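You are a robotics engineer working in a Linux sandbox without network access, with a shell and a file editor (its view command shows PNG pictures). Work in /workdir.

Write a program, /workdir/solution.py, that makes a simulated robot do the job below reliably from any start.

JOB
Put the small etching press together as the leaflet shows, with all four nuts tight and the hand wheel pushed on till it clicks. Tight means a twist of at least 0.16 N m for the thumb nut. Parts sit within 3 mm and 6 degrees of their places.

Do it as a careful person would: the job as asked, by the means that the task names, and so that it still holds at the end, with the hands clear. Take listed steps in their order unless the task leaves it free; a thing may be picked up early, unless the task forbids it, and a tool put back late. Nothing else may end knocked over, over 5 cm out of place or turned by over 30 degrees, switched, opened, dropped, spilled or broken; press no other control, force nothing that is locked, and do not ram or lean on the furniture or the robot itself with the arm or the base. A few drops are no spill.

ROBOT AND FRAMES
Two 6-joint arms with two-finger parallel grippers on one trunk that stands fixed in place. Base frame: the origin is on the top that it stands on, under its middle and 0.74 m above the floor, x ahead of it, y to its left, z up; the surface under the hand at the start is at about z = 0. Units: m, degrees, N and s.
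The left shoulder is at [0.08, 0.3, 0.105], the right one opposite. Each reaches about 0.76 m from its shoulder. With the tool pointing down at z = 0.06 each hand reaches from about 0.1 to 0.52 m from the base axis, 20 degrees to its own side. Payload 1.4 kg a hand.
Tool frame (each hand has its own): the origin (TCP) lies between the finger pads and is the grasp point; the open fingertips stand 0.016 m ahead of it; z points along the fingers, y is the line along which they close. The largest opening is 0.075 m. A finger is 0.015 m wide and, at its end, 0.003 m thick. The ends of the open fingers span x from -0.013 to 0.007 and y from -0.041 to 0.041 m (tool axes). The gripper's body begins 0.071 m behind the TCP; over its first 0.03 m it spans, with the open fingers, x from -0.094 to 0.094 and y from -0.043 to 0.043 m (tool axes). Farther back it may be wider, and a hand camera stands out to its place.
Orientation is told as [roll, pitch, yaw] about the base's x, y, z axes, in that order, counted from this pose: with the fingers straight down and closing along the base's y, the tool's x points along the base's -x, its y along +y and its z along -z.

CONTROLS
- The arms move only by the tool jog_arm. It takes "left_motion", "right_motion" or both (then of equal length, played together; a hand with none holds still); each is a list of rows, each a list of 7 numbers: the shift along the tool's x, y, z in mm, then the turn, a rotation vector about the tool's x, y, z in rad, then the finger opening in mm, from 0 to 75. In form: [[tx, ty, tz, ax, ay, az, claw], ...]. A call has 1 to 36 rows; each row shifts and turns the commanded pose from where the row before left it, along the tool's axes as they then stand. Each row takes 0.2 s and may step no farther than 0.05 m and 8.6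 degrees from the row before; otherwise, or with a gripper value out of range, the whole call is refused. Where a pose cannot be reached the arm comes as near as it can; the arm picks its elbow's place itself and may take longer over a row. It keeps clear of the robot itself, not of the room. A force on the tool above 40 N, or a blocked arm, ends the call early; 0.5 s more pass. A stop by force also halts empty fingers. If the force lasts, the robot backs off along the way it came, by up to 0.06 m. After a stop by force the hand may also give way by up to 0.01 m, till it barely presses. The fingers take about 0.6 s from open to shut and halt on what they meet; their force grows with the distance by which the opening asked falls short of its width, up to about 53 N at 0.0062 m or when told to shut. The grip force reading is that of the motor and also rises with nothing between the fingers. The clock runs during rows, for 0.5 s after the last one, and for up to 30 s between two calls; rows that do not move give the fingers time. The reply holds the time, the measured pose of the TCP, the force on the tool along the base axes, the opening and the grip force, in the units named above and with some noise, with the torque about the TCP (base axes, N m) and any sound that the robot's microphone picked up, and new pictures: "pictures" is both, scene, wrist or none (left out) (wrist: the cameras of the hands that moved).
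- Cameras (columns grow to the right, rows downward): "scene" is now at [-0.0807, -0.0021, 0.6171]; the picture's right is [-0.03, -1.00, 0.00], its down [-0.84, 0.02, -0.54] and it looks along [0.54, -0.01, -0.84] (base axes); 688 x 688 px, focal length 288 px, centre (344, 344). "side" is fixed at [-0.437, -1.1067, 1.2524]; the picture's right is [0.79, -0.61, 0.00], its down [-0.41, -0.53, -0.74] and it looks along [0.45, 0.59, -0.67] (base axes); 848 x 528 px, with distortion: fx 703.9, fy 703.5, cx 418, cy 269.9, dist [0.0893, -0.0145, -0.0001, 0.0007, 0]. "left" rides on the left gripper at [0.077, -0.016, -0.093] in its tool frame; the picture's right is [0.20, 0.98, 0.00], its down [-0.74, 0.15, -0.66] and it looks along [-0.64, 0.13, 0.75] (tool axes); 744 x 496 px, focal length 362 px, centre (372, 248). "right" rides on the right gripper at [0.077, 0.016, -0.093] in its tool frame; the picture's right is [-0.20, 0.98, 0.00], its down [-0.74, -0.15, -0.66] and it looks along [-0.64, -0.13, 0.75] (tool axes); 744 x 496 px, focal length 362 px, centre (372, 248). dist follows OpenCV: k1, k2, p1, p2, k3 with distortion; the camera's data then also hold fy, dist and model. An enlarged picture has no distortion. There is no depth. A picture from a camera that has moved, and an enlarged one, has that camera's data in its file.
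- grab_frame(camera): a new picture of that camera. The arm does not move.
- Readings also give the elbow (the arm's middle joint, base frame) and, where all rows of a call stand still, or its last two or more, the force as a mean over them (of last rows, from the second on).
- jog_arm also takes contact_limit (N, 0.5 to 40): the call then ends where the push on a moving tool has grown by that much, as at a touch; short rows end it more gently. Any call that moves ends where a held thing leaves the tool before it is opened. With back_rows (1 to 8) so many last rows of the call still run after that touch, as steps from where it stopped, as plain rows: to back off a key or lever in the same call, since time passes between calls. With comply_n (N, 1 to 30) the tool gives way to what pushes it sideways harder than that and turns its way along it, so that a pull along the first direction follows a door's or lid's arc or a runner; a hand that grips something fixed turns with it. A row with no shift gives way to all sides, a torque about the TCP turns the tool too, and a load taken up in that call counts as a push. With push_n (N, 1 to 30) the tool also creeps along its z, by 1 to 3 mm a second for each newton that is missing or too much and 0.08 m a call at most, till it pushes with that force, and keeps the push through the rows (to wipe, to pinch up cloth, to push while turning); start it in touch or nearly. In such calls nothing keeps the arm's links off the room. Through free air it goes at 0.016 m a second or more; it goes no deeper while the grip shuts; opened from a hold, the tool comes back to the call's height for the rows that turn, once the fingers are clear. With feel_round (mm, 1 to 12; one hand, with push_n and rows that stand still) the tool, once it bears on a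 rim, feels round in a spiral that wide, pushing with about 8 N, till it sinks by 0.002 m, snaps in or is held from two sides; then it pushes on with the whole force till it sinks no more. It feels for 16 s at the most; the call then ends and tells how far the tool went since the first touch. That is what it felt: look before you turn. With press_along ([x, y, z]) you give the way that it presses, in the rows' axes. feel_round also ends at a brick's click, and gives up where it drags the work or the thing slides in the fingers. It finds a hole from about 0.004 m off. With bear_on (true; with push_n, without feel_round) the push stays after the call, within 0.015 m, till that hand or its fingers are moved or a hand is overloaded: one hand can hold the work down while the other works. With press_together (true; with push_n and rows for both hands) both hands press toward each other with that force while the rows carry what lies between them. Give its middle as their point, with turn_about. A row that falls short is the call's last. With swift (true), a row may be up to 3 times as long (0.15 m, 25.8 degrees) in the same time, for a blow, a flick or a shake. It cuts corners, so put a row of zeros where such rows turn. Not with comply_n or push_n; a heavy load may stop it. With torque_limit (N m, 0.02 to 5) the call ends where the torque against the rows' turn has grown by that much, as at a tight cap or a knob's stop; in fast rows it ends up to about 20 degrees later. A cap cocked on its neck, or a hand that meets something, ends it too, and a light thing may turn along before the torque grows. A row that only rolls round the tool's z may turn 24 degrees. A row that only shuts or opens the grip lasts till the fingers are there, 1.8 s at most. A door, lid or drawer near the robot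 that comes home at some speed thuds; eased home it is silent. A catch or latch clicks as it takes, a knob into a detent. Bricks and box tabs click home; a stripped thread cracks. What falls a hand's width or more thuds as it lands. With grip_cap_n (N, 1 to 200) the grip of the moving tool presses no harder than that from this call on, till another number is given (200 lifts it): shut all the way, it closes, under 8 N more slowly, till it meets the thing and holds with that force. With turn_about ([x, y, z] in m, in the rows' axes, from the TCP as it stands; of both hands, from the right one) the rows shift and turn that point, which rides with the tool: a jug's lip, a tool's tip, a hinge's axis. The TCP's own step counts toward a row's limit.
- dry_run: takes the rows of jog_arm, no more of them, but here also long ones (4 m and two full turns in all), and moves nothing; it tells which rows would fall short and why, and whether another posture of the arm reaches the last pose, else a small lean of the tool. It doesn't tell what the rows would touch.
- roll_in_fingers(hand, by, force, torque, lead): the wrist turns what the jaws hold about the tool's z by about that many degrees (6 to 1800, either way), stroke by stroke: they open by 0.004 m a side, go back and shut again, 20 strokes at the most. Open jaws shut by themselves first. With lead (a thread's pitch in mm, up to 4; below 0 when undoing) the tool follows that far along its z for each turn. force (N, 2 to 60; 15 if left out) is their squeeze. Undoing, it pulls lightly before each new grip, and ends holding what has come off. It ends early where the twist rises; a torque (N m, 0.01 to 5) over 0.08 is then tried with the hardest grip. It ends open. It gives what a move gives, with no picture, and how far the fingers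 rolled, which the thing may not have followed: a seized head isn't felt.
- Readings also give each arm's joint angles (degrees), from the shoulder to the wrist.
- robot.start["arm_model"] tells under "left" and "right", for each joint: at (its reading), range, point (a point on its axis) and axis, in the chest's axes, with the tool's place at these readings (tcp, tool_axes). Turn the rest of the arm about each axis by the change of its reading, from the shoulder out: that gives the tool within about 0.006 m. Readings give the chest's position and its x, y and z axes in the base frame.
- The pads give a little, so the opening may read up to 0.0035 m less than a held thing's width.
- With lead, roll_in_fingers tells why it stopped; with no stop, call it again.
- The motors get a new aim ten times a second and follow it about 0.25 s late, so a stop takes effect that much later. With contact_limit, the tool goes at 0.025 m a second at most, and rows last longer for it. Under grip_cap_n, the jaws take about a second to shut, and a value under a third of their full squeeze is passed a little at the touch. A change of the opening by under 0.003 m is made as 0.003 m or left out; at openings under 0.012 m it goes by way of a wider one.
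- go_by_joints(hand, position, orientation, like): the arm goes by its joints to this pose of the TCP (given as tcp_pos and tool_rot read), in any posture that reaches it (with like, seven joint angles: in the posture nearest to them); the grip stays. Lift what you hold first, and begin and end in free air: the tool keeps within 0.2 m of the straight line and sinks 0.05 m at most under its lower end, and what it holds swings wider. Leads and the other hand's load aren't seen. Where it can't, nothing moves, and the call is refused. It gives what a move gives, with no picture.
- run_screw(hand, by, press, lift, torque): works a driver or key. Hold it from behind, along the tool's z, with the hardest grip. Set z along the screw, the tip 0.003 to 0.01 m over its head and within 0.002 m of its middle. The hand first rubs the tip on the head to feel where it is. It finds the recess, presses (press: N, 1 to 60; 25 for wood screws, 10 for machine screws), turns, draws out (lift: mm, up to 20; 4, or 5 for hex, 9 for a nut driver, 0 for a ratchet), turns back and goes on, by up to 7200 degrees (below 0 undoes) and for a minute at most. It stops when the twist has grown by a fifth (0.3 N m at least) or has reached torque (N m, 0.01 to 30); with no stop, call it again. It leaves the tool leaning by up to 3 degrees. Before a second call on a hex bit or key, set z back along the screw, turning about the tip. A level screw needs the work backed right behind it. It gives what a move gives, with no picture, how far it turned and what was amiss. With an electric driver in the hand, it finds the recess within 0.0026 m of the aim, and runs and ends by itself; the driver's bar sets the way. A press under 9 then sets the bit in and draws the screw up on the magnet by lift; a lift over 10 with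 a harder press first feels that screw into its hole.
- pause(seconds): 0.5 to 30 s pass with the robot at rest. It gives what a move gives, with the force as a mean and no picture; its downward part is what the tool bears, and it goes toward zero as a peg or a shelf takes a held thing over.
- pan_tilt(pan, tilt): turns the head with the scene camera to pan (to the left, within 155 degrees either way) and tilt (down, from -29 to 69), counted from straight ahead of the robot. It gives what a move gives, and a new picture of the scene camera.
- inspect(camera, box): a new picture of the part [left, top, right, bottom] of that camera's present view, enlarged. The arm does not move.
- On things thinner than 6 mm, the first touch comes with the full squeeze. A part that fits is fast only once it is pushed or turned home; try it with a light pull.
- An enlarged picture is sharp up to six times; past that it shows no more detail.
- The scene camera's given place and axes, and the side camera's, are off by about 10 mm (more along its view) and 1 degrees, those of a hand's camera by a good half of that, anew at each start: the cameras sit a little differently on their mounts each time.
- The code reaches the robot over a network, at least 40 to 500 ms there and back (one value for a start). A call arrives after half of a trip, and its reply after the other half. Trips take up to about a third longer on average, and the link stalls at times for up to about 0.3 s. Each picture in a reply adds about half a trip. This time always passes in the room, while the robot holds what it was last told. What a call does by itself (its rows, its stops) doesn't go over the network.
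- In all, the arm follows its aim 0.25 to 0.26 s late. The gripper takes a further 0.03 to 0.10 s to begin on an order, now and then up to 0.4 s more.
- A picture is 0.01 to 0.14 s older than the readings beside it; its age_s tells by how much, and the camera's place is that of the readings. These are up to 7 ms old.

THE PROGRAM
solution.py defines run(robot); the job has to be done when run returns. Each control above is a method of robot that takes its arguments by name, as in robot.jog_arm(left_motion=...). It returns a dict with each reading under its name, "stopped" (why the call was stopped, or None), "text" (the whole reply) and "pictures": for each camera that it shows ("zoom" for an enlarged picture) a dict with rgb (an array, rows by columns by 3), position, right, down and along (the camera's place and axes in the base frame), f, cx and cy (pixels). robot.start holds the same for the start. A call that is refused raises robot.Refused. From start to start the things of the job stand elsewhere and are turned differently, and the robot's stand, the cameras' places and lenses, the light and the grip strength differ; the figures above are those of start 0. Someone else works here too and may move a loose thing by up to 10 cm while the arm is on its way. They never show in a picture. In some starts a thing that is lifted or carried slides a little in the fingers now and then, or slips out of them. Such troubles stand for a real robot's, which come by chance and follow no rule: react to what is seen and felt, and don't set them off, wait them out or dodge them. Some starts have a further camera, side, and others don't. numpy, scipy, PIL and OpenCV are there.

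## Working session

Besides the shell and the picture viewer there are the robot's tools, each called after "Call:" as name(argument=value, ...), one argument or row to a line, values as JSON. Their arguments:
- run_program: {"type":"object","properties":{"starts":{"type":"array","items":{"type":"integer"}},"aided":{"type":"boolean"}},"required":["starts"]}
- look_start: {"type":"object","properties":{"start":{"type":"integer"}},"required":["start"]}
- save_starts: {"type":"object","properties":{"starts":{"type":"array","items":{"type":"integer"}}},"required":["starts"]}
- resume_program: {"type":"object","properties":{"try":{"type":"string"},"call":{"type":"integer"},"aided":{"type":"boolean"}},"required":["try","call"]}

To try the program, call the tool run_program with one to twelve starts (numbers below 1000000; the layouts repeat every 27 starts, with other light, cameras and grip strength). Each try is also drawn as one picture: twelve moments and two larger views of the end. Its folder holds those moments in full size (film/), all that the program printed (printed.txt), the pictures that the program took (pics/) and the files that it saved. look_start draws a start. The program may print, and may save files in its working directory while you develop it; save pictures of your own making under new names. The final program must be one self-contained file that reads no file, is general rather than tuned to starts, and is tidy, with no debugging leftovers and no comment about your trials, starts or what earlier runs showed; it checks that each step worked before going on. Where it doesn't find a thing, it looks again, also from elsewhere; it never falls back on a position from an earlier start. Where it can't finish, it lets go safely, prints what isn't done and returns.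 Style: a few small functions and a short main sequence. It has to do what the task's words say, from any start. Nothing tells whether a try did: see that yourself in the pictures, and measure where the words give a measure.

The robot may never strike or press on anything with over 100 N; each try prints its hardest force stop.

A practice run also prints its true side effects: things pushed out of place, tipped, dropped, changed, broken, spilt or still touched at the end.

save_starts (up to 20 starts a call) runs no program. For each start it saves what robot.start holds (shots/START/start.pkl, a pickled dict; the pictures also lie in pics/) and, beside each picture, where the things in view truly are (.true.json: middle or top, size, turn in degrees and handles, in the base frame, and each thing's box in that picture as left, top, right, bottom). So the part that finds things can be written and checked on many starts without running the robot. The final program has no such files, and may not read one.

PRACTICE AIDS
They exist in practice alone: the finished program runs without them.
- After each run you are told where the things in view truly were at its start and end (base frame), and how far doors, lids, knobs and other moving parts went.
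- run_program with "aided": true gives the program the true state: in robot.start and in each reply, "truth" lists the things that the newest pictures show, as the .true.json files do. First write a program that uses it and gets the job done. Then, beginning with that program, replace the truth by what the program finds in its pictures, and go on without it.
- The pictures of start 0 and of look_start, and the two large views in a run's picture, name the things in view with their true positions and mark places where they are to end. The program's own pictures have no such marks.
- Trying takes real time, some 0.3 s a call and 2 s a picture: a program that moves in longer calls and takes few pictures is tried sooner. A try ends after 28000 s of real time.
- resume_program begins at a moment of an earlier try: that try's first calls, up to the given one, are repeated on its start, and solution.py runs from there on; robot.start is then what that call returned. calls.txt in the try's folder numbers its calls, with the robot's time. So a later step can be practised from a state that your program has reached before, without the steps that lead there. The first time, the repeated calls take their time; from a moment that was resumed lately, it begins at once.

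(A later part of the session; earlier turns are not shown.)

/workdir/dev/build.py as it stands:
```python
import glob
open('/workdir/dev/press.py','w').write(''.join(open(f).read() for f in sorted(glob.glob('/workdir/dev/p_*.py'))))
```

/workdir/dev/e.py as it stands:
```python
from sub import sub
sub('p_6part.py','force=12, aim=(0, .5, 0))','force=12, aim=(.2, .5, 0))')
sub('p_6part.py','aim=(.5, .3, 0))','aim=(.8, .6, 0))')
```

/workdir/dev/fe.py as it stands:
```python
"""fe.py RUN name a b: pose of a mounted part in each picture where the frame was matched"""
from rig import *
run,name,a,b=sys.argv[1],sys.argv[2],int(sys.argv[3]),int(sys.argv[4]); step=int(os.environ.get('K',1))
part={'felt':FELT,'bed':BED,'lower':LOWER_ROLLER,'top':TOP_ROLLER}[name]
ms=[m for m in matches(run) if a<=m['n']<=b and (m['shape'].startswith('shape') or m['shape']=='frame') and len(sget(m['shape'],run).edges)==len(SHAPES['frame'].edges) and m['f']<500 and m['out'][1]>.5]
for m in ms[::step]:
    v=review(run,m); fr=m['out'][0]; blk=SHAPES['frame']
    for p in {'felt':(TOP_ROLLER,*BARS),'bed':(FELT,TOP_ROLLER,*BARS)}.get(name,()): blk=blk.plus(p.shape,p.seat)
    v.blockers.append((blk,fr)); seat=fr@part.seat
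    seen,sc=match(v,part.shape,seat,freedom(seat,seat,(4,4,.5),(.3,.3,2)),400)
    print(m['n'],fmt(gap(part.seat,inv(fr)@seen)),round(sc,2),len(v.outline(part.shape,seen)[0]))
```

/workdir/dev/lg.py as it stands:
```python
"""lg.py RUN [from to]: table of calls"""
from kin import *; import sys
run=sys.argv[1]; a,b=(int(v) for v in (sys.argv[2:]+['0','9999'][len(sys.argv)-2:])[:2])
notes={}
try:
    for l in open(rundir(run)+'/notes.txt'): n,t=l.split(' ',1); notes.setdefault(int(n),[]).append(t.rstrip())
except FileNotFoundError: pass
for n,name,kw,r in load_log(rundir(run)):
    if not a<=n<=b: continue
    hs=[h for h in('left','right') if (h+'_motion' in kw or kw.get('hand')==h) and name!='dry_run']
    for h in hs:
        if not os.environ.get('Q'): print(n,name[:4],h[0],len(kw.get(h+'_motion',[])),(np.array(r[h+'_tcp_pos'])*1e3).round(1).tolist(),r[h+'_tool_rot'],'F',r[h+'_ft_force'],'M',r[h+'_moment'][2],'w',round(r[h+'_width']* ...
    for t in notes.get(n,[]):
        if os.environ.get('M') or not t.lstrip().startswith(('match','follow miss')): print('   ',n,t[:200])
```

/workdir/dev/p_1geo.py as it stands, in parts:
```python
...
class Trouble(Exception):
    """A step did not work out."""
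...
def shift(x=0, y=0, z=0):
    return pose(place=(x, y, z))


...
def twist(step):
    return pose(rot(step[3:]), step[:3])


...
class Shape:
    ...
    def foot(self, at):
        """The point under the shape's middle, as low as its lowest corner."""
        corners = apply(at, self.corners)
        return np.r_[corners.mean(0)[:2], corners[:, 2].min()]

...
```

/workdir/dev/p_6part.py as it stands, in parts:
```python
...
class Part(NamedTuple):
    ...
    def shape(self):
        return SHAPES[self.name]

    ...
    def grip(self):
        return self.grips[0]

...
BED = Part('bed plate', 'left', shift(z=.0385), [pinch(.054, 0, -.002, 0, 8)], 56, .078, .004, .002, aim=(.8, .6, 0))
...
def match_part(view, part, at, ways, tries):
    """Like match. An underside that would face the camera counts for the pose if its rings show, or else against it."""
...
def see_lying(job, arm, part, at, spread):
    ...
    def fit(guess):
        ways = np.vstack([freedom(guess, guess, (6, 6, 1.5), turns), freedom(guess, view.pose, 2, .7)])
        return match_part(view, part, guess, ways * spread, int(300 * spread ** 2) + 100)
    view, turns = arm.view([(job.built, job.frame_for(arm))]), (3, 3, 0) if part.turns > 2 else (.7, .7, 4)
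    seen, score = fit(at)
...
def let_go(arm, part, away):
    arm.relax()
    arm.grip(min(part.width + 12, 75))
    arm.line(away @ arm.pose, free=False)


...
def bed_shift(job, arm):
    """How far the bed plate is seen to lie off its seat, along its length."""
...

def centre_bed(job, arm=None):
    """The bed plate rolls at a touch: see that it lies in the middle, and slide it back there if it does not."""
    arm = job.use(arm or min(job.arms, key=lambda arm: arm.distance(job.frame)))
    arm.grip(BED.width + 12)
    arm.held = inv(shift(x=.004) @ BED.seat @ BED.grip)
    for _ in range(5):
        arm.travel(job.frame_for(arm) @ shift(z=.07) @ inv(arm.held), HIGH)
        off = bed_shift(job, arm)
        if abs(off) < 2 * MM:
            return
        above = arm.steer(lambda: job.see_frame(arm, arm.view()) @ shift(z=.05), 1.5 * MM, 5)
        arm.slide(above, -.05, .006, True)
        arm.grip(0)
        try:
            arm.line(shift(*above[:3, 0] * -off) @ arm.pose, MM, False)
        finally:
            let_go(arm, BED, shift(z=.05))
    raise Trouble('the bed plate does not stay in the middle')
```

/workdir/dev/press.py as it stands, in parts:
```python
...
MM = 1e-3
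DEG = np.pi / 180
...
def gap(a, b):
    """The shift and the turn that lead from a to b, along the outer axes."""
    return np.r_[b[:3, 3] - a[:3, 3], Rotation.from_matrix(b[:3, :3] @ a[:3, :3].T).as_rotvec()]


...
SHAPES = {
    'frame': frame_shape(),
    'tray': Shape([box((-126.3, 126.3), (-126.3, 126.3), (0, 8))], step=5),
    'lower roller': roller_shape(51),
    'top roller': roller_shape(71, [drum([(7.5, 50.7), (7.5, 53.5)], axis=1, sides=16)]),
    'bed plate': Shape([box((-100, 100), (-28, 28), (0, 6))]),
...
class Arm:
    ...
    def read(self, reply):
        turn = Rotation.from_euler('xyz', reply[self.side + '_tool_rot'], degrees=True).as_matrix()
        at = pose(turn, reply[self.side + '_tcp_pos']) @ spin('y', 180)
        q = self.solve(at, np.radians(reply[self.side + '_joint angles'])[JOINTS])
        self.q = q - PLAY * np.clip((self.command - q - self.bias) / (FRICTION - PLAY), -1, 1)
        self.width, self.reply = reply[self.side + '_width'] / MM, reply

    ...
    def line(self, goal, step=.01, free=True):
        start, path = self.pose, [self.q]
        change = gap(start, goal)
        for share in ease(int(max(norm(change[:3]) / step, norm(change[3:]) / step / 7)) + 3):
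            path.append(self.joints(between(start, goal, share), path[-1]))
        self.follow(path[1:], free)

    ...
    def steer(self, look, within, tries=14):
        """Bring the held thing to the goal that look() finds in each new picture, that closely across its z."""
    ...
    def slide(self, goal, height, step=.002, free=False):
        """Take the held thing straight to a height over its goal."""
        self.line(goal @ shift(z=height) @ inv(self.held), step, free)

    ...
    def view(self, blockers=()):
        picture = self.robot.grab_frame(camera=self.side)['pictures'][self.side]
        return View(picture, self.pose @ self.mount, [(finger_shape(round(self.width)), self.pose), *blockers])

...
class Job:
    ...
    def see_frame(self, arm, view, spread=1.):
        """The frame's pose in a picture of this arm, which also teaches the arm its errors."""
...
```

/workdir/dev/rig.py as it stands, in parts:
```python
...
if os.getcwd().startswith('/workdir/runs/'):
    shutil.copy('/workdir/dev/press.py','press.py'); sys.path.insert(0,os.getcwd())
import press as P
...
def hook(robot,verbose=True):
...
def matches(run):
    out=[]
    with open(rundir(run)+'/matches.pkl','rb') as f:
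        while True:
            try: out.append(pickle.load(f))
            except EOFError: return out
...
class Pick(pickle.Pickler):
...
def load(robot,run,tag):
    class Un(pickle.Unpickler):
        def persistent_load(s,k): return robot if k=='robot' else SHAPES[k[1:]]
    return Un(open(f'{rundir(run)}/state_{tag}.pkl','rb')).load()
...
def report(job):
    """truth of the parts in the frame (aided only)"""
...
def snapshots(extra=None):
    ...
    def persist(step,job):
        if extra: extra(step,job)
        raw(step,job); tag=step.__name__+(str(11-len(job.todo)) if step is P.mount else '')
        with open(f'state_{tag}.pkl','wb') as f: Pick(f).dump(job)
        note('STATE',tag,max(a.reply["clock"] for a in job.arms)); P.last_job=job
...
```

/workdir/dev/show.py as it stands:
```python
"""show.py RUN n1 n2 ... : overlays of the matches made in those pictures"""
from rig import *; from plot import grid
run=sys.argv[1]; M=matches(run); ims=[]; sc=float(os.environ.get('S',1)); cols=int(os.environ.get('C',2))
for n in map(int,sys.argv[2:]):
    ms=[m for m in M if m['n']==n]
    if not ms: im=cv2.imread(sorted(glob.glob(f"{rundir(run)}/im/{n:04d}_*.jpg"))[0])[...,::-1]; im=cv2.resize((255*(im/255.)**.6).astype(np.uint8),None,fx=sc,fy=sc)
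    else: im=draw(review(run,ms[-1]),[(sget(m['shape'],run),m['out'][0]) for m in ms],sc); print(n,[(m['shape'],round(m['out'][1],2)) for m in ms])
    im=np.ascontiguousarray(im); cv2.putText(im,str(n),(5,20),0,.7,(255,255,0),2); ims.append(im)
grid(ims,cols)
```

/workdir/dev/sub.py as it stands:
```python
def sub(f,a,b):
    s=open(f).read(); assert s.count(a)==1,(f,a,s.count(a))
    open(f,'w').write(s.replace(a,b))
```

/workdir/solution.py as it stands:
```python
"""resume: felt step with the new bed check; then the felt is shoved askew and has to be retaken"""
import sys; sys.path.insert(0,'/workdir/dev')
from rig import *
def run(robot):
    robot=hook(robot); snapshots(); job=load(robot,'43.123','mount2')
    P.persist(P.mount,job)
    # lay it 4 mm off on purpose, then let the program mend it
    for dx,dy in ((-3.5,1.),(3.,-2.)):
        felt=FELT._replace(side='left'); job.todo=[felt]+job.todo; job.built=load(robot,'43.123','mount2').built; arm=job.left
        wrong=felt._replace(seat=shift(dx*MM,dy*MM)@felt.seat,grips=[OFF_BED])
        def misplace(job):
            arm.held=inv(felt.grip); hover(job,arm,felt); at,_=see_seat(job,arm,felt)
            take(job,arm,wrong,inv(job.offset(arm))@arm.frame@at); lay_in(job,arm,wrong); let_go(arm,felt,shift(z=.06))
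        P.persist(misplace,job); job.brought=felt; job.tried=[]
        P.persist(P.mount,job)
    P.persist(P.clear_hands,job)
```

```bash
cd /workdir/dev; grep STATE ../runs/043_start122/notes.txt | tail -3; grep -n "" ../runs/043_start122/calls.txt | tail -2; cat > bed2.py <<'E'
"""resume: whole press; the bed is slid off on purpose, then the last check has to mend it"""
import sys; sys.path.insert(0,'/workdir/dev')
from rig import *
def run(robot):
    robot=hook(robot); snapshots(); job=load(robot,'43.122','mount11')
    raw=P.bed_shift
    for wrong in (.004,-.005):
        n=[0]
        def fake(job,arm):
            n[0]+=1; off=raw(job,arm)
            if n[0]==1: return wrong
            if n[0]==2 and wrong>0: raise Trouble('test')
            return off
        P.bed_shift=fake
        P.persist(P.centre_bed,job)
    P.persist(P.clear_hands,job); report(job)
E
cp bed2.py ../solution.py; grep -n "it is not clear" -B12 ../runs/043_start122/notes.txt | grep -E "SIZE|TROUBLE" | cut -c1-150;  grep -E "SIZE|TROUBLE|HELD|SURVEY" ../runs/043_start122/notes.txt | cut -c1-130 | tail -32
```

```text
1228 STATE mount10 2839.9
1340 STATE mount11 3080.9
1351 STATE clear_hands 3104.6
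1352:1352 3105.9 s pan_tilt
1353:1353 3106.4 s inspect
2016-763 SIZE thumb nut [186.6 51.1 88.0 | 2.3 -88.0 4.8] tilt 88 slant 57
2017:763 TROUBLE it is not clear how the thumb nut lies
524 HELD [-0.2 0.2 0.1 | 0.0 -0.1 -0.1]
551 SURVEY [217.3 30.5 0.0 | 0.0 0.0 -0.4] [22.7 4.6 0.0 | 0.0 0.0 0.0] 2 {'hand wheel': [[241.0, -255.0]], 'thumb nut': [[477.0, 
556 SIZE thumb nut [448.2 -286.1 2.1 | -0.6 0.7 0.0] tilt 1 slant 0
566 HELD [0.3 0.0 2.0 | -0.4 0.3 -0.2]
589 SIZE thumb nut [149.9 141.1 0.2 | 0.6 0.3 60.2] tilt 1 slant 0
598 HELD [-1.2 0.1 0.1 | 0.0 -0.2 -0.3]
714 SURVEY [216.6 30.7 0.0 | 0.0 0.0 -0.7] [22.1 4.8 0.0 | 0.0 0.0 0.0] 2 {'hand wheel': [[241.0, -255.0]], 'thumb nut': [[422.0, 
719 SIZE thumb nut [394.3 -194.5 2.5 | -0.4 0.1 0.0] tilt 0 slant 0
728 HELD [-1.1 0.1 0.1 | -0.5 0.3 0.1]
752 SIZE thumb nut [135.9 98.8 56.9 | 74.9 62.9 62.0] tilt 91 slant 0
756 SIZE thumb nut [198.0 88.1 74.0 | -16.1 -21.5 80.1] tilt 25 slant 57
759 SIZE thumb nut [180.6 61.4 70.0 | -88.3 -30.6 -23.5] tilt 93 slant 0
763 SIZE thumb nut [186.6 51.1 88.0 | 2.3 -88.0 4.8] tilt 88 slant 57
763 TROUBLE it is not clear how the thumb nut lies
778 SURVEY [216.6 30.7 0.0 | 0.0 0.0 -0.7] [22.2 4.8 0.0 | 0.0 0.0 0.0] 2 {'hand wheel': [[241.0, -255.0]], 'thumb nut': [[154.0, 
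783 SIZE thumb nut [153.3 217.1 0.1 | 1.1 0.4 0.1] tilt 1 slant 0
796 HELD [-0.1 0.1 -0.8 | 0.3 -0.1 -0.2]
908 SURVEY [217.5 30.2 0.0 | 0.0 0.0 -0.7] [23.1 4.2 0.0 | 0.0 0.0 0.0] 2 {'hand wheel': [[241.0, -256.0]], 'thumb nut': [[270.0, 
913 SIZE thumb nut [241.0 -333.0 -3.5 | -1.2 0.8 -0.1] tilt 1 slant 0
922 HELD [1.1 -0.1 0.4 | -0.0 0.2 0.1]
945 SIZE thumb nut [148.0 133.2 0.8 | 0.2 0.2 60.1] tilt 0 slant 0
954 HELD [0.2 0.1 0.3 | 0.0 -0.3 0.1]
1071 SURVEY [217.8 30.2 0.0 | 0.0 0.0 -0.7] [23.4 4.3 0.0 | 0.0 0.0 0.0] 2 {'hand wheel': [[242.0, -256.0]], 'thumb nut': [[389.0,
1076 SIZE thumb nut [362.5 -358.2 -3.7 | -0.8 0.3 -0.1] tilt 1 slant 0
1085 HELD [-0.3 -0.1 0.5 | 0.0 0.9 0.1]
1109 SIZE thumb nut [149.4 139.6 0.6 | 0.4 0.7 59.9] tilt 1 slant 0
1122 HELD [-0.9 0.3 -0.0 | -0.9 -0.3 -0.1]
1235 SURVEY [218.4 29.2 0.0 | 0.0 0.0 -0.2] [24.0 3.3 0.0 | 0.0 0.0 0.0] 2 {'hand wheel': [[242.0, -257.0]]}
1240 SIZE hand wheel [212.1 -261.5 -1.7 | -1.1 0.6 -0.0] tilt 1 slant 0
1249 HELD [-0.3 -0.0 -0.2 | -0.0 0.4 -0.2]
1276 SIZE hand wheel [168.6 -102.5 4.1 | -1.9 8.4 14.9] tilt 9 slant 0
1289 HELD [2.0 0.2 1.0 | -0.4 -0.2 0.2]
```

```bash
cd /workdir/dev; grep -E "^(74[0-9]|75[0-9]|76[0-3]) " ../runs/043_start122/notes.txt | grep -v follow | awk '$2!="match" || $5>0.6' | cut -c1-110 | head -30; S=.8 C=2 python3 show.py 43.122 752 756 759 763 >/dev/null; sed -n 148,175p p_1geo.py; grep -n "def ways_to_lie" -A14 p_4find.py
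```

```text
752 match thumb nut 0.67 moved [-7.2 -42.6 45.6 | -2.4 1.6 -9.5]
752 SIZE thumb nut [135.9 98.8 56.9 | 74.9 62.9 62.0] tilt 91 slant 0
756 match thumb nut 0.74 moved [42.8 -10.6 1.7 | -0.4 -2.6 0.1]
756 match thumb nut 0.69 moved [53.1 -9.6 25.7 | 1.4 1.4 1.0]
756 match thumb nut 0.65 moved [30.5 -10.7 11.0 | -4.5 -1.2 -0.9]
756 SIZE thumb nut [198.0 88.1 74.0 | -16.1 -21.5 80.1] tilt 25 slant 57
759 match thumb nut 0.66 moved [36.5 -19.8 20.4 | -1.5 -1.2 -1.3]
759 match thumb nut 0.63 moved [18.0 -30.1 -6.1 | 1.6 0.5 -2.1]
759 match thumb nut 0.77 moved [14.2 -37.2 7.4 | -0.7 9.6 -0.9]
759 match thumb nut 0.63 moved [37.5 -20.2 18.6 | 3.1 2.2 -0.4]
759 match thumb nut 0.65 moved [8.2 -43.6 10.8 | -0.5 -6.5 -1.5]
759 match thumb nut 0.80 moved [-14.8 -20.3 -12.3 | -2.6 0.6 3.9]
759 SIZE thumb nut [180.6 61.4 70.0 | -88.3 -30.6 -23.5] tilt 93 slant 0
763 match thumb nut 0.61 moved [18.5 -24.4 12.3 | -2.9 7.2 -0.7]
763 match thumb nut 0.68 moved [0.1 -16.5 18.6 | -0.5 2.0 4.5]
763 SIZE thumb nut [186.6 51.1 88.0 | 2.3 -88.0 4.8] tilt 88 slant 57
763 TROUBLE it is not clear how the thumb nut lies
    def foot(self, at):
        """The point under the shape's middle, as low as its lowest corner."""
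        corners = apply(at, self.corners)
        return np.r_[corners.mean(0)[:2], corners[:, 2].min()]

    def laid(self, turn, foot=(0, 0, 0)):
        return shift(*foot - self.foot(turn)) @ turn

    def hides(self, eye, points):
        rays = points - eye
        end, hidden = 1 - .4 * MM / norm(rays, axis=1), np.zeros(len(points), bool)
        for planes in self.planes:
            slope = rays @ planes[:, :3].T + 1e-13
            t = -(planes[:, :3] @ eye + planes[:, 3] + .03 * MM) / slope
            hidden |= np.where(slope < 0, t, 0).max(1, initial=0) < np.minimum(np.where(slope > 0, t, 9).min(1), end)
        return hidden

    def seen_from(self, eye):
        """The visible edge points, and how much each counts: outlines more than creases."""
        e = self.edges
        rays = (eye - e[:, :3]) / norm(eye - e[:, :3], axis=1)[:, None]
        a, b, bend = (e[:, 6:9] * rays).sum(1), (e[:, 9:] * rays).sum(1), (e[:, 6:9] * e[:, 9:]).sum(1)
        facing = np.minimum(a, b) > .15
        weight = np.where((a * b < 0) | facing & (bend > .9999), 1, .4 * (facing & (bend < .8)))
        keep = weight > 0
        keep[keep] = ~self.hides(eye, e[keep, :3])
        return e[keep], weight[keep]

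20:def ways_to_lie(shape, at):
21-    """How else a round part may lie there: upright, on a tray's rim, tipped over, on its side or upside down."""
22-    tilts = [(0, 0), (180, 0), *itertools.product((26, 46, 90), range(0, 360, 45))]
23-    return [shape.laid(spin('z', turn) @ spin('x', tilt) @ spin('z', -turn), shape.foot(at)) for tilt, turn in tilts]
24-
25-
26-class Overhead(View):
27-    """Pictures taken from one place, redrawn as one that looks straight down, and sorted by colour."""
28-
29-    def __init__(self, views):
30-        eye, rgb = views[0].pose[:3, 3], np.zeros(TABLE.shape, np.uint8)
31-        for view in views:
32-            cv2.remap(view.rgb, np.float32(view.pixels(TABLE)), None, cv2.INTER_LINEAR, rgb, cv2.BORDER_TRANSPARENT)
33-        cy, cx, _ = (TABLE[0, 0] - eye) / MM + .5
34-        super().__init__(dict(rgb=rgb, f=eye[2] / MM, cx=cx, cy=cy), flat(*eye, -90) @ spin('x', 180))
```

View /tmp/m.png

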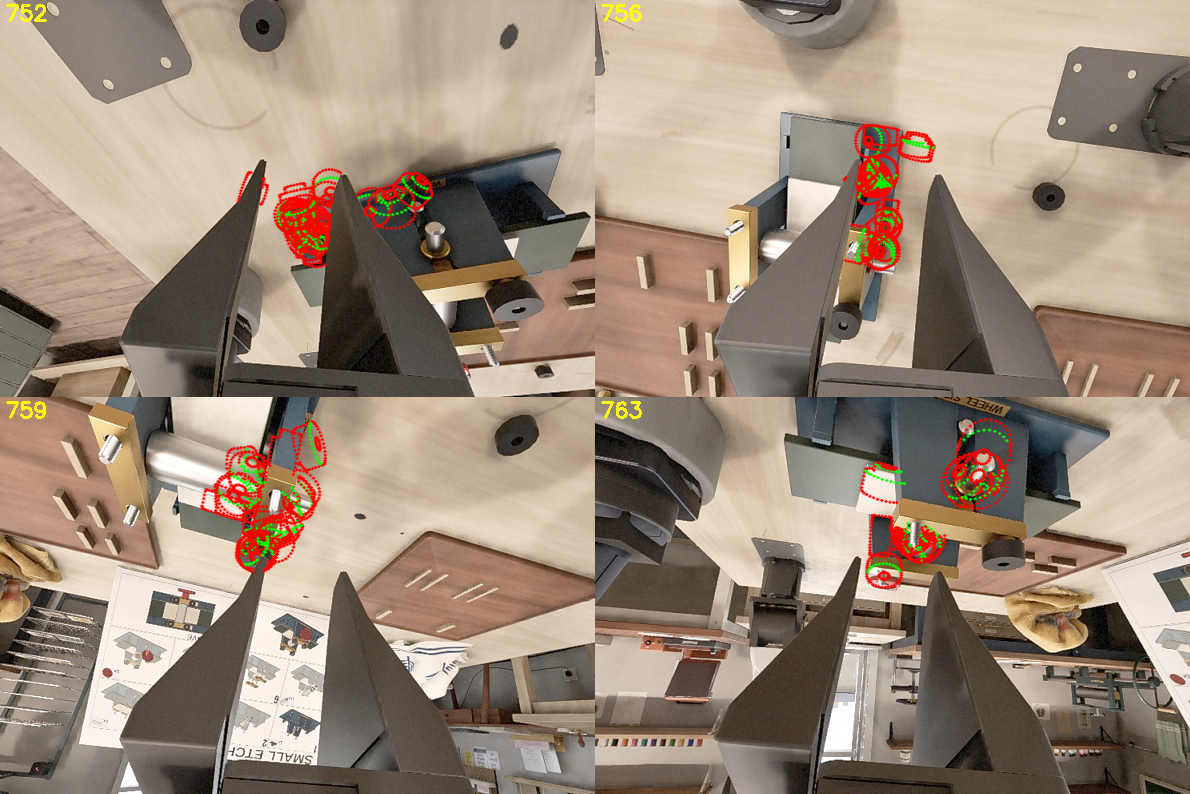

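Call:
resume_program(
  try="043_start122",
  call=1340,
)

```text
start 122: the program ran to its end; ended at 3211 s after 74 calls; force stops 0; side effects: none; picture: runs/045_start122/film.png
truly, at the start (base frame, m): press frame middle [0.361, 0.091, 0.05], turned 102.0 degrees; lower roller middle [0.328, 0.294, 0.019], turned -88.0 degrees; bed plate middle [0.445, 0.369, 0.016], turned -88.0 degrees; felt pad middle [0.295, -0.14, 0.015], turned -90.0 degrees; top roller middle [0.316, 0.369, 0.019], turned -88.0 degrees; bearing bar middle [0.375, -0.12, 0.016], turned -90.0 degrees; bearing bar middle [0.44, -0.12, 0.016], turned -90.0 degrees; thumb nut middle [0.41, -0.198, 0.012], turned 28.0 degrees; thumb nut middle [0.258, -0.334, 0.007], turned -159.0 degrees; thumb nut middle [0.463, -0.288, 0.012], turned -122.0 degrees; thumb nut middle [0.378, -0.359, 0.007], turned 138.0 degrees; hand wheel middle [0.228, -0.261, 0.015], turned -46.0 degrees; roller tray middle [0.37, 0.366, 0.007], turned -88.0 degrees; fittings tray middle [0.365, -0.18, 0.008], turned -90.0 degrees; yellow t-shirt middle [0.603, -0.321, 0.032], its own corners (two of the hem, then the upper outer ends) [[0.524, -0.325, 0.001], [0.596, -0.317, 0.001], [0.652, -0.419, 0.001], [0.548, -0.244, 0.001]], the middle of its top edge [0.687, -0.343, 0.005], 21% lying open; press leaflet middle [0.62, 0.09, 0.133], turned -90.0 degrees
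truly, at the end (base frame, m): press frame middle [0.204, 0.028, 0.05], turned 179.0 degrees; lower roller middle [0.203, 0.027, 0.025], turned 179.0 degrees; bed plate middle [0.204, 0.028, 0.042], turned 179.0 degrees; felt pad middle [0.206, 0.028, 0.047], turned 179.0 degrees; top roller middle [0.204, 0.036, 0.062], turned 179.0 degrees; bearing bar middle [0.204, 0.068, 0.078], turned 179.0 degrees; bearing bar middle [0.203, -0.014, 0.078], turned 179.0 degrees; thumb nut middle [0.178, 0.069, 0.095], turned -31.0 degrees; thumb nut middle [0.229, -0.014, 0.095], turned -80.0 degrees; thumb nut middle [0.23, 0.068, 0.095], turned -37.0 degrees; thumb nut middle [0.177, -0.013, 0.095], turned -54.0 degrees; hand wheel middle [0.205, 0.094, 0.062], turned -1.0 degrees; roller tray middle [0.37, 0.366, 0.007], turned -88.0 degrees
test; looking again
```

```bash
cd /workdir/dev; Q=1 python3 lg.py 45.122 0 999 | grep -E "BED|SEAT|TROUBLE|STATE|STEER|SURVEY" | cut -c1-120; cat > hz.py <<'E'
"""heights and scores of accepted size_up/look matches: how far does the lowest point differ from the guess?"""
from rig import *; import re
A=[]
for d in sorted(glob.glob('/workdir/runs/0[34]*')):
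    if int(d[14:17])<37: continue
    run=str(int(d[14:17]))+'.'+d[23:]
    try: N=open(d+'/notes.txt').read(); M=matches(run)
    except Exception: continue
    for m in re.finditer(r'(\d+) SIZE (.*?) \[(\S+) (\S+) (\S+) \| (\S+) (\S+) (\S+)\]',N):
        ms=[x for x in M if x['n']==int(m[1])]
        if not ms: continue
        at=twist(np.r_[[float(v)*MM for v in m.groups()[2:5]],[float(v)*DEG for v in m.groups()[5:]]]); sh=SHAPES[m[2]]
        b=min(ms,key=lambda x:norm(gap(x['out'][0],at)[:3]))
        A.append((run,m[1],m[2],round((sh.foot(b['out'][0])-sh.foot(ms[0]['at']))[2]*1e3,1),round(norm((sh.foot(b['out'][0])-sh.foot(ms[0]['at']))[:2])*1e3),round(sh.foot(b['out'][0])[2]*1e3,1),round(b['out'][1],2)))
print(len(A))
for a in A:
    if abs(a[3])>9 or a[6]<.85 or a[4]>25: print(*a)
E
python3 hz.py
```

```text
    6 BED [-0.1 0.3 -0.0 | -0.0 -0.0 0.1] 1.0
    7 STEER [-0.8 -1.8 18.5 | 0.6 0.6 0.6]
    9 STEER [-0.3 1.0 -1.6 | 0.5 0.2 -0.0]
    21 BED [-1.1 -0.6 0.0 | 0.0 -0.0 -0.1] 1.0
    21 TROUBLE test
    36 SURVEY [217.5 29.9 0.0 | 0.0 0.0 -1.0] [23.2 4.0 0.0 | 0.0 0.0 0.0] 2 {}
    41 BED [-1.0 -0.5 -0.0 | -0.0 -0.0 -0.1] 1.0
    41 STATE centre_bed 3157.1
    46 BED [-1.1 -0.5 -0.0 | 0.0 -0.0 -0.1] 1.0
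    47 STEER [-1.7 1.7 19.0 | 0.5 0.5 0.0]
    49 STEER [0.5 0.4 0.6 | -0.2 0.0 0.2]
    61 BED [0.1 -0.7 0.0 | 0.0 -0.0 -0.2] 1.0
    61 STATE centre_bed 3187.7
    72 STATE clear_hands 3209.2
225
39.0 190 hand wheel 4.0 6 5.0 0.76
39.0 271 hand wheel -1.6 10 -3.6 0.79
40.0 152 thumb nut 2.5 76 -0.1 0.94
40.1 137 hand wheel -14.3 15 -13.3 0.71
40.1 171 hand wheel -1.2 6 -1.2 0.73
41.104 136 lower roller -3.9 8 1.1 0.77
41.104 179 bed plate -10.6 12 2.4 0.95
41.104 259 top roller -4.1 11 0.9 0.84
41.95 111 lower roller -0.5 5 4.5 0.74
41.95 371 top roller -0.9 4 4.1 0.76
41.95 1338 hand wheel -4.8 5 -3.8 0.83
41.96 76 lower roller 0.1 5 5.1 0.79
41.96 190 top roller -1.2 2 3.8 0.72
41.96 1103 hand wheel -4.5 5 -3.5 0.84
41.96 1139 hand wheel 5.5 23 5.5 0.67
41.96 1175 hand wheel -2.7 9 -2.7 0.71
41.96 1217 hand wheel -2.3 9 -2.3 0.73
41.97 136 lower roller -2.5 3 2.5 0.74
41.97 261 top roller -0.4 4 4.6 0.83
41.98 113 lower roller -3.3 7 1.7 0.71
41.98 251 top roller -5.1 6 -0.1 0.7
41.99 173 lower roller -0.8 9 4.2 0.76
41.99 245 bed plate -9.8 12 3.2 1.0
41.99 372 top roller -3.3 12 1.7 0.75
43.108 75 lower roller -4.1 1 0.9 0.74
43.108 202 top roller -6.8 2 -1.8 0.7
43.110 106 lower roller 1.1 4 6.1 0.68
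43.110 142 bed plate -9.9 4 3.1 0.99
43.110 230 top roller -4.2 4 0.8 0.78
43.110 607 thumb nut -9.7 3 -6.7 0.91
43.110 899 hand wheel -3.5 5 -3.5 0.83
43.110 904 hand wheel -0.1 1 -3.6 0.81
43.112 72 lower roller -2.6 6 2.4 0.71
43.112 198 top roller -4.6 9 0.4 0.66
43.115 96 lower roller -0.1 5 4.9 0.63
43.115 137 bed plate -9.1 4 3.9 0.93
43.115 224 top roller -2.3 4 2.7 0.63
43.115 854 hand wheel -2.9 4 -2.9 0.8
43.122 115 lower roller -1.1 8 3.9 0.74
43.122 159 bed plate -9.4 9 3.6 0.99
43.122 341 top roller -1.0 7 4.0 0.74
43.122 434 bearing bar -2.4 2 -2.4 0.84
43.122 752 thumb nut 45.3 44 45.3 0.67
43.122 756 thumb nut 25.8 54 71.1 0.69
43.122 759 thumb nut -13.0 25 58.1 0.8
43.122 763 thumb nut 18.8 17 76.9 0.68
43.122 1240 hand wheel -4.9 7 -3.9 0.83
43.123 76 lower roller 0.2 10 5.2 0.62
```

```bash
cd /workdir/dev; J=1 python3 lg.py 45.122 9 21 | cut -c1-190;  J=1 python3 lg.py 45.122 49 61 | cut -c1-190; J=1 python3 lg.py 44.123 46 58 | cut -c1-190; python3 fe.py 45.122 felt 0 70
```

```text
    9 STEER [-0.3 1.0 -1.6 | 0.5 0.2 -0.0]
10 jog_ l 11 [261.6, 32.7, 53.5] [0.8, -5.4, -0.9] F [2.1, 0.0, 3.3] M -0.1 w 68.0 0 ('q', [49.6, 18.8, 98.2, 60.1, 94.6, 48.7])  
11 jog_ l 1 [261.6, 32.5, 53.4] [0.8, -5.4, -0.9] F [0.8, 1.2, 4.7] M -0.12 w 55.0 60 ('q', [49.6, 18.9, 98.2, 60.0, 94.6, 48.7])  
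12 jog_ l 7 [260.9, 32.7, 54.1] [0.6, -5.5, -0.9] F [9.6, -6.0, 2.2] M -0.14 w 55.0 60 ('q', [49.7, 18.6, 98.4, 59.9, 94.6, 48.7])  
13 jog_ l 2 [262.2, 33.4, 53.7] [0.8, -5.6, -0.8] F [1.8, -2.2, 0.2] M 0.03 w 55.0 60 ('q', [49.6, 18.6, 98.4, 59.9, 94.7, 48.6])  
14 jog_ l 2 [262.1, 33.3, 53.6] [0.8, -5.6, -0.9] F [1.4, -0.9, 1.4] M 0.0 w 55.0 60 ('q', [49.6, 18.6, 98.4, 59.9, 94.8, 48.7])  
15 jog_ l 1 [262.2, 33.3, 53.6] [0.8, -5.6, -0.8] F [0.3, -0.1, -0.7] M -0.01 w 68.0 0 ('q', [49.6, 18.7, 98.4, 59.9, 94.8, 48.6])  
16 jog_ l 8 [261.8, 33.8, 100.3] [1.2, -5.3, -0.9] F [0.7, 0.1, -5.0] M -0.02 w 68.0 0 ('q', [49.6, 17.5, 89.2, 70.6, 94.8, 48.6])  
17 jog_ l 5 [262.2, 34.7, 140.3] [1.3, -5.2, -0.9] F [-6.7, 6.9, -5.0] M 0.0 w 68.0 0 ('q', [49.4, 17.8, 79.7, 80.0, 94.8, 48.5])  
18 go_b l 0 [261.6, 35.3, 140.6] [1.6, -5.0, -0.9] F [-5.4, 7.5, -4.6] M -0.01 w 68.0 0 ('q', [49.4, 18.0, 79.5, 80.4, 94.8, 48.5])  
19 jog_ l 4 [262.4, 34.0, 140.6] [1.1, -5.4, -0.9] F [5.5, -6.1, 3.6] M -0.03 w 68.0 0 ('q', [49.5, 17.8, 79.6, 79.8, 94.8, 48.5])  
20 jog_ l 3 [261.6, 34.3, 121.6] [1.4, -5.1, -1.0] F [6.6, -7.2, 4.0] M 0.0 w 68.0 0 ('q', [49.5, 17.7, 84.1, 75.9, 94.8, 48.5])  
    21 BED [-1.1 -0.6 0.0 | 0.0 -0.0 -0.1] 1.0
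    21 TROUBLE test
    49 STEER [0.5 0.4 0.6 | -0.2 0.0 0.2]
50 jog_ l 11 [262.4, 33.6, 52.9] [1.0, -5.3, -0.8] F [1.6, 1.0, 4.0] M -0.07 w 68.0 0 ('q', [49.4, 19.0, 98.1, 60.1, 94.6, 48.5])  
51 jog_ l 1 [262.5, 33.3, 52.7] [0.9, -5.3, -0.8] F [0.8, 0.8, 6.8] M 0.02 w 55.0 60 ('q', [49.4, 19.0, 98.1, 60.0, 94.6, 48.5])  
52 jog_ l 8 [266.2, 33.6, 52.9] [1.1, -5.2, -1.0] F [-8.9, 7.4, -1.9] M 0.1 w 55.0 59 ('q', [49.0, 19.6, 97.3, 60.4, 94.6, 48.0])  
53 jog_ l 2 [264.9, 33.1, 53.0] [1.0, -5.1, -1.1] F [-1.2, 1.3, -0.7] M 0.02 w 55.0 60 ('q', [49.2, 19.5, 97.3, 60.5, 94.5, 48.0])  
54 jog_ l 2 [264.8, 33.1, 53.0] [1.0, -5.1, -1.1] F [-1.4, 2.2, -0.8] M 0.05 w 55.0 60 ('q', [49.2, 19.5, 97.3, 60.5, 94.5, 48.0])  
55 jog_ l 1 [265.0, 33.3, 53.0] [1.0, -5.1, -1.1] F [-0.4, 0.9, 0.0] M 0.04 w 68.0 0 ('q', [49.1, 19.5, 97.3, 60.5, 94.5, 48.0])  
56 jog_ l 7 [265.1, 33.3, 100.2] [1.3, -4.8, -1.2] F [-0.3, -0.6, -5.6] M -0.01 w 68.0 0 ('q', [49.1, 18.5, 88.0, 71.3, 94.5, 47.9])  
57 jog_ l 5 [265.8, 33.5, 140.2] [1.3, -4.9, -1.1] F [-5.9, 7.0, -5.1] M 0.01 w 68.0 0 ('q', [49.0, 18.9, 78.3, 80.5, 94.5, 47.8])  
58 go_b l 0 [265.1, 34.1, 140.8] [1.5, -4.7, -1.2] F [-6.6, 6.5, -3.9] M -0.01 w 68.0 0 ('q', [49.1, 19.0, 78.2, 80.9, 94.5, 47.8])  
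59 jog_ l 4 [263.7, 34.8, 138.8] [1.4, -4.8, -1.0] F [5.8, -6.7, 4.1] M -0.07 w 68.0 0 ('q', [49.1, 18.4, 79.3, 80.2, 94.5, 48.1])  
60 jog_ l 3 [264.1, 35.1, 123.1] [1.1, -4.9, -0.7] F [6.4, -7.0, 3.5] M -0.11 w 68.0 0 ('q', [49.0, 17.8, 83.6, 76.1, 94.4, 48.2])  
    61 BED [0.1 -0.7 0.0 | 0.0 -0.0 -0.2] 1.0
    61 STATE centre_bed 3187.7
    46 STEER [0.8 0.8 1.4 | -0.0 -0.2 -0.2]
47 jog_ l 11 [320.9, 112.0, 53.2] [-2.0, -8.3, 1.1] F [0.8, 0.3, 3.5] M -0.08 w 68.3 0 ('q', [33.0, 13.2, 105.5, 53.4, 93.0, 33.7])  
48 jog_ l 1 [321.0, 111.7, 53.0] [-2.0, -8.3, 1.0] F [-1.3, 1.9, 5.4] M -0.06 w 55.1 52 ('q', [33.0, 13.2, 105.5, 53.3, 93.0, 33.7])  
49 jog_ l 6 [325.9, 113.2, 52.9] [-2.0, -8.4, 1.3] F [-8.1, 3.9, -1.5] M 0.08 w 55.1 52 ('q', [32.3, 13.8, 104.7, 53.4, 92.9, 33.3])  
50 jog_ l 2 [324.8, 112.1, 53.5] [-2.1, -8.3, 1.2] F [-0.1, 0.8, -0.4] M -0.05 w 55.1 52 ('q', [32.6, 13.8, 104.7, 53.5, 92.9, 33.4])  
51 jog_ l 2 [324.8, 112.0, 53.5] [-2.1, -8.3, 1.2] F [0.7, 0.3, 0.7] M -0.01 w 55.1 52 ('q', [32.6, 13.8, 104.7, 53.5, 92.9, 33.4])  
52 jog_ l 1 [324.8, 112.1, 53.5] [-2.1, -8.3, 1.2] F [-0.1, 0.2, 0.4] M -0.01 w 68.3 0 ('q', [32.5, 13.8, 104.7, 53.5, 92.9, 33.4])  
53 jog_ l 8 [325.0, 112.4, 100.1] [-1.7, -7.8, 1.1] F [0.5, 0.7, -5.1] M -0.01 w 68.3 0 ('q', [32.5, 12.6, 95.3, 64.5, 92.9, 33.3])  
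54 jog_ l 5 [326.2, 112.3, 142.4] [-1.9, -8.1, 1.2] F [-2.6, 2.5, -4.6] M 0.03 w 68.3 0 ('q', [32.4, 12.7, 85.7, 73.8, 92.8, 33.2])  
55 go_b l 0 [325.2, 112.8, 142.4] [-1.8, -7.8, 1.1] F [-1.8, 0.5, -3.9] M 0.02 w 68.3 0 ('q', [32.4, 12.7, 85.7, 74.1, 92.8, 33.2])  
56 jog_ l 4 [319.0, 112.3, 139.0] [-1.4, -7.3, 0.5] F [8.8, -4.2, 4.0] M 0.04 w 68.3 0 ('q', [33.1, 12.1, 87.2, 73.8, 92.8, 33.3])  
57 jog_ l 3 [317.6, 111.3, 121.4] [-1.9, -7.1, 0.4] F [8.0, -4.4, 3.5] M 0.01 w 68.3 0 ('q', [33.1, 11.7, 91.6, 69.6, 92.3, 33.3])  
    58 BED [0.1 0.4 0.0 | -0.0 -0.0 0.1] 0.98
6 [2.1 -0.7 -0.3 | -0.0 0.1 0.2] 0.91 64
7 [2.1 -0.6 -0.4 | -0.0 0.1 0.1] 0.94 64
9 [2.1 -0.5 -0.6 | -0.1 0.1 0.1] 0.98 62
21 [1.4 -0.4 -0.5 | -0.1 0.1 -0.1] 1.0 62
41 [1.2 -0.8 -0.2 | -0.0 0.0 -0.0] 0.82 62
46 [1.2 -0.7 -0.2 | -0.0 0.0 -0.1] 0.85 62
47 [1.2 -0.7 -0.2 | -0.0 0.1 0.0] 0.89 62
49 [1.0 -0.1 -0.1 | -0.0 0.0 -0.2] 0.71 62
61 [2.4 -0.6 -0.4 | -0.0 0.1 -0.1] 0.91 64
```

```bash
cd /workdir/dev; python3 - <<'E'
from sub import sub
sub('p_6part.py',"""        return match_part(view, part, guess, ways * spread, int(300 * spread ** 2) + 100)
""","""        found, merit = match_part(view, part, guess, ways * spread, int(300 * spread ** 2) + 100)
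        return found, merit * (abs(part.shape.foot(found)[2] - part.shape.foot(at)[2]) < .02)
""")
sub('p_6part.py','''def centre_bed(job, arm=None):''','''def slide_bed(job, arm, off):
    """Grip the bed plate and push it along, harder each time, till it is seen in the middle."""
    above = arm.steer(lambda: job.see_frame(arm, arm.view()) @ shift(z=.05), 1.5 * MM, 5)
    arm.slide(above, -.05, .006, True)
    arm.grip(0)
    goal = arm.pose
    try:
        for _ in range(5):
            if abs(off) > .8 * MM:
                goal = shift(*above[:3, 0] * -off) @ goal
                arm.line(goal, MM, False)
                off = bed_shift(job, arm)
    finally:
        let_go(arm, BED, shift(z=.05))


def centre_bed(job, arm=None):''')
sub('p_6part.py','''        above = arm.steer(lambda: job.see_frame(arm, arm.view()) @ shift(z=.05), 1.5 * MM, 5)
        arm.slide(above, -.05, .006, True)
        arm.grip(0)
        try:
            arm.line(shift(*above[:3, 0] * -off) @ arm.pose, MM, False)
        finally:
            let_go(arm, BED, shift(z=.05))
''','''        slide_bed(job, arm, off)
''')
E
python3 build.py; cat > bed2.py <<'E'
"""resume: whole press; the bed is slid off on purpose, then the last check has to mend it"""
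import sys; sys.path.insert(0,'/workdir/dev')
from rig import *
def run(robot):
    robot=hook(robot); snapshots(); job=load(robot,'43.122','mount11')
    raw=P.bed_shift
    for wrong in (.0035,-.004):
        P.bed_shift=lambda job,arm: raw(job,arm)+wrong
        P.persist(P.centre_bed,job)
        P.bed_shift=raw
        P.persist(P.centre_bed,job)
    P.persist(P.clear_hands,job); report(job)
E
cp bed2.py ../solution.py
```

```text
(no output)
```

Call:
resume_program(
  try="043_start122",
  call=1340,
)

```text
start 122: the program ran to its end; ended at 3272 s after 120 calls; force stops 0; side effects: none; picture: runs/046_start122/film.png
truly, at the start (base frame, m): press frame middle [0.361, 0.091, 0.05], turned 102.0 degrees; lower roller middle [0.328, 0.294, 0.019], turned -88.0 degrees; bed plate middle [0.445, 0.369, 0.016], turned -88.0 degrees; felt pad middle [0.295, -0.14, 0.015], turned -90.0 degrees; top roller middle [0.316, 0.369, 0.019], turned -88.0 degrees; bearing bar middle [0.375, -0.12, 0.016], turned -90.0 degrees; bearing bar middle [0.44, -0.12, 0.016], turned -90.0 degrees; thumb nut middle [0.41, -0.198, 0.012], turned 28.0 degrees; thumb nut middle [0.258, -0.334, 0.007], turned -159.0 degrees; thumb nut middle [0.463, -0.288, 0.012], turned -122.0 degrees; thumb nut middle [0.378, -0.359, 0.007], turned 138.0 degrees; hand wheel middle [0.228, -0.261, 0.015], turned -46.0 degrees; roller tray middle [0.37, 0.366, 0.007], turned -88.0 degrees; fittings tray middle [0.365, -0.18, 0.008], turned -90.0 degrees; yellow t-shirt middle [0.603, -0.321, 0.032], its own corners (two of the hem, then the upper outer ends) [[0.524, -0.325, 0.001], [0.596, -0.317, 0.001], [0.652, -0.419, 0.001], [0.548, -0.244, 0.001]], the middle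 of its top edge [0.687, -0.343, 0.005], 21% lying open; press leaflet middle [0.62, 0.09, 0.133], turned -90.0 degrees
truly, at the end (base frame, m): press frame middle [0.204, 0.028, 0.05], turned 179.0 degrees; lower roller middle [0.203, 0.027, 0.025], turned 179.0 degrees; bed plate middle [0.204, 0.028, 0.042], turned 179.0 degrees; felt pad middle [0.206, 0.027, 0.047], turned 179.0 degrees; top roller middle [0.203, 0.036, 0.062], turned 179.0 degrees; bearing bar middle [0.204, 0.068, 0.078], turned 179.0 degrees; bearing bar middle [0.203, -0.014, 0.078], turned 179.0 degrees; thumb nut middle [0.178, 0.069, 0.095], turned -31.0 degrees; thumb nut middle [0.229, -0.014, 0.095], turned -80.0 degrees; thumb nut middle [0.23, 0.068, 0.095], turned -37.0 degrees; thumb nut middle [0.177, -0.013, 0.095], turned -54.0 degrees; hand wheel middle [0.204, 0.094, 0.062], turned -1.0 degrees; roller tray middle [0.37, 0.366, 0.007], turned -88.0 degrees
```

```bash
cd /workdir/dev; Q=1 python3 lg.py 46.122 0 999 | grep -E "BED|SEAT|TROUBLE|STATE|SURVEY" | cut -c1-120; grep -E "SEAT (bed|felt|top)|LOW felt" ../runs/043_start122/notes.txt | cut -c1-90; python3 fe.py 43.122 felt 318 430
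```

```text
    6 BED [-0.1 0.3 0.0 | 0.0 0.0 0.1] 1.0
    13 BED [-0.5 -0.3 -0.0 | 0.0 -0.0 -0.0] 0.97
    15 BED [-3.3 -0.4 0.0 | -0.0 0.0 0.0] 0.97
    24 BED [-3.9 -0.4 0.0 | -0.0 -0.0 -0.0] 1.0
    24 STATE centre_bed 3121.5
    29 BED [-3.8 -0.4 -0.0 | -0.0 0.0 -0.1] 1.0
    42 BED [-3.3 -0.4 0.0 | 0.0 0.0 -0.2] 0.98
    44 BED [0.6 -0.7 0.0 | 0.0 0.0 -0.1] 1.0
    53 BED [0.7 -0.7 0.0 | -0.0 0.0 -0.1] 0.98
    53 STATE centre_bed 3166.6
    58 BED [0.6 -0.7 0.0 | -0.0 0.0 -0.2] 1.0
    65 BED [1.4 -0.4 -0.0 | -0.0 0.0 -0.2] 0.96
    67 BED [1.9 -0.5 -0.0 | 0.0 -0.0 -0.2] 1.0
    69 BED [2.5 -0.6 0.0 | 0.0 0.0 -0.2] 0.97
    71 BED [3.3 -0.5 0.0 | 0.0 0.0 -0.2] 0.98
    80 BED [2.9 -0.7 0.0 | 0.0 0.0 -0.1] 0.98
    80 STATE centre_bed 3207.4
    85 BED [2.7 -0.6 0.0 | 0.0 0.0 -0.1] 0.98
    92 BED [2.9 -0.5 0.0 | 0.0 -0.0 -0.1] 0.97
    94 BED [1.8 -0.5 0.0 | 0.0 -0.0 -0.1] 1.0
    96 BED [1.3 -0.8 -0.0 | 0.0 0.0 -0.1] 0.97
    98 BED [0.6 -0.9 0.0 | -0.0 -0.0 -0.1] 0.98
    107 BED [-0.1 -0.7 -0.0 | -0.0 0.0 -0.2] 1.0
    107 STATE centre_bed 3248.7
    118 STATE clear_hands 3270.2
186 SEAT bed plate [0.1 0.4 -1.6 | -0.1 -0.4 -0.1] 0.98 [] []
251 LOW felt [-1.3 1.7 -0.8 | -0.1 0.1 -0.2]
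266 LOW felt [-1.6 2.5 -0.6 | 0.4 0.2 -0.1]
279 LOW felt [-0.2 1.8 -0.6 | 0.1 0.4 0.1]
300 LOW felt [-0.1 -2.5 -0.1 | -0.7 0.3 -0.1]
311 LOW felt [-0.3 -1.6 -0.3 | -0.4 0.4 0.0]
320 LOW felt [0.7 -1.3 -0.4 | -0.2 0.3 -0.1]
329 LOW felt [1.1 -0.2 -0.4 | -0.1 0.2 -0.1]
334 SEAT felt [1.0 -0.1 -0.8 | -0.2 -0.2 -0.2] 1.0 [] []
388 SEAT top roller [-0.5 -0.2 0.9 | 0.2 0.0 0.1] 0.88 [] []
320 [0.4 -1.4 -0.3 | -0.1 0.1 -0.1] 1.0 52
322 [0.0 0.0 0.0 | 0.0 -0.0 -0.0] 0.0 0
324 [0.0 0.0 0.0 | -0.0 0.0 0.0] 0.0 12
326 [0.0 0.0 0.0 | 0.0 -0.0 -0.0] 0.0 11
329 [0.9 -0.2 -0.3 | -0.1 0.1 -0.1] 1.0 51
334 [0.8 -0.2 -0.2 | -0.0 0.0 -0.2] 1.0 63
361 [1.1 -0.3 -0.8 | 0.1 0.1 -0.2] 0.93 88
363 [1.0 -0.4 -0.8 | 0.1 0.0 -0.1] 0.92 93
365 [1.0 -0.4 -0.8 | 0.1 0.1 -0.2] 0.94 84
367 [1.0 -0.3 -0.7 | 0.1 0.1 -0.1] 0.94 81
369 [1.0 -0.3 -0.7 | 0.1 0.1 -0.2] 0.95 81
371 [1.0 -0.3 -0.7 | 0.1 0.1 -0.2] 0.95 82
373 [1.1 -0.4 -0.7 | 0.1 0.1 -0.2] 0.92 82
375 [1.0 -0.3 -0.8 | 0.1 0.1 -0.2] 0.95 82
377 [1.1 -0.3 -0.7 | 0.1 0.1 -0.2] 0.95 82
383 [1.0 -0.4 -0.8 | 0.1 0.0 -0.2] 0.96 73
388 [1.0 -0.3 -0.8 | 0.1 0.1 -0.1] 0.93 104
```

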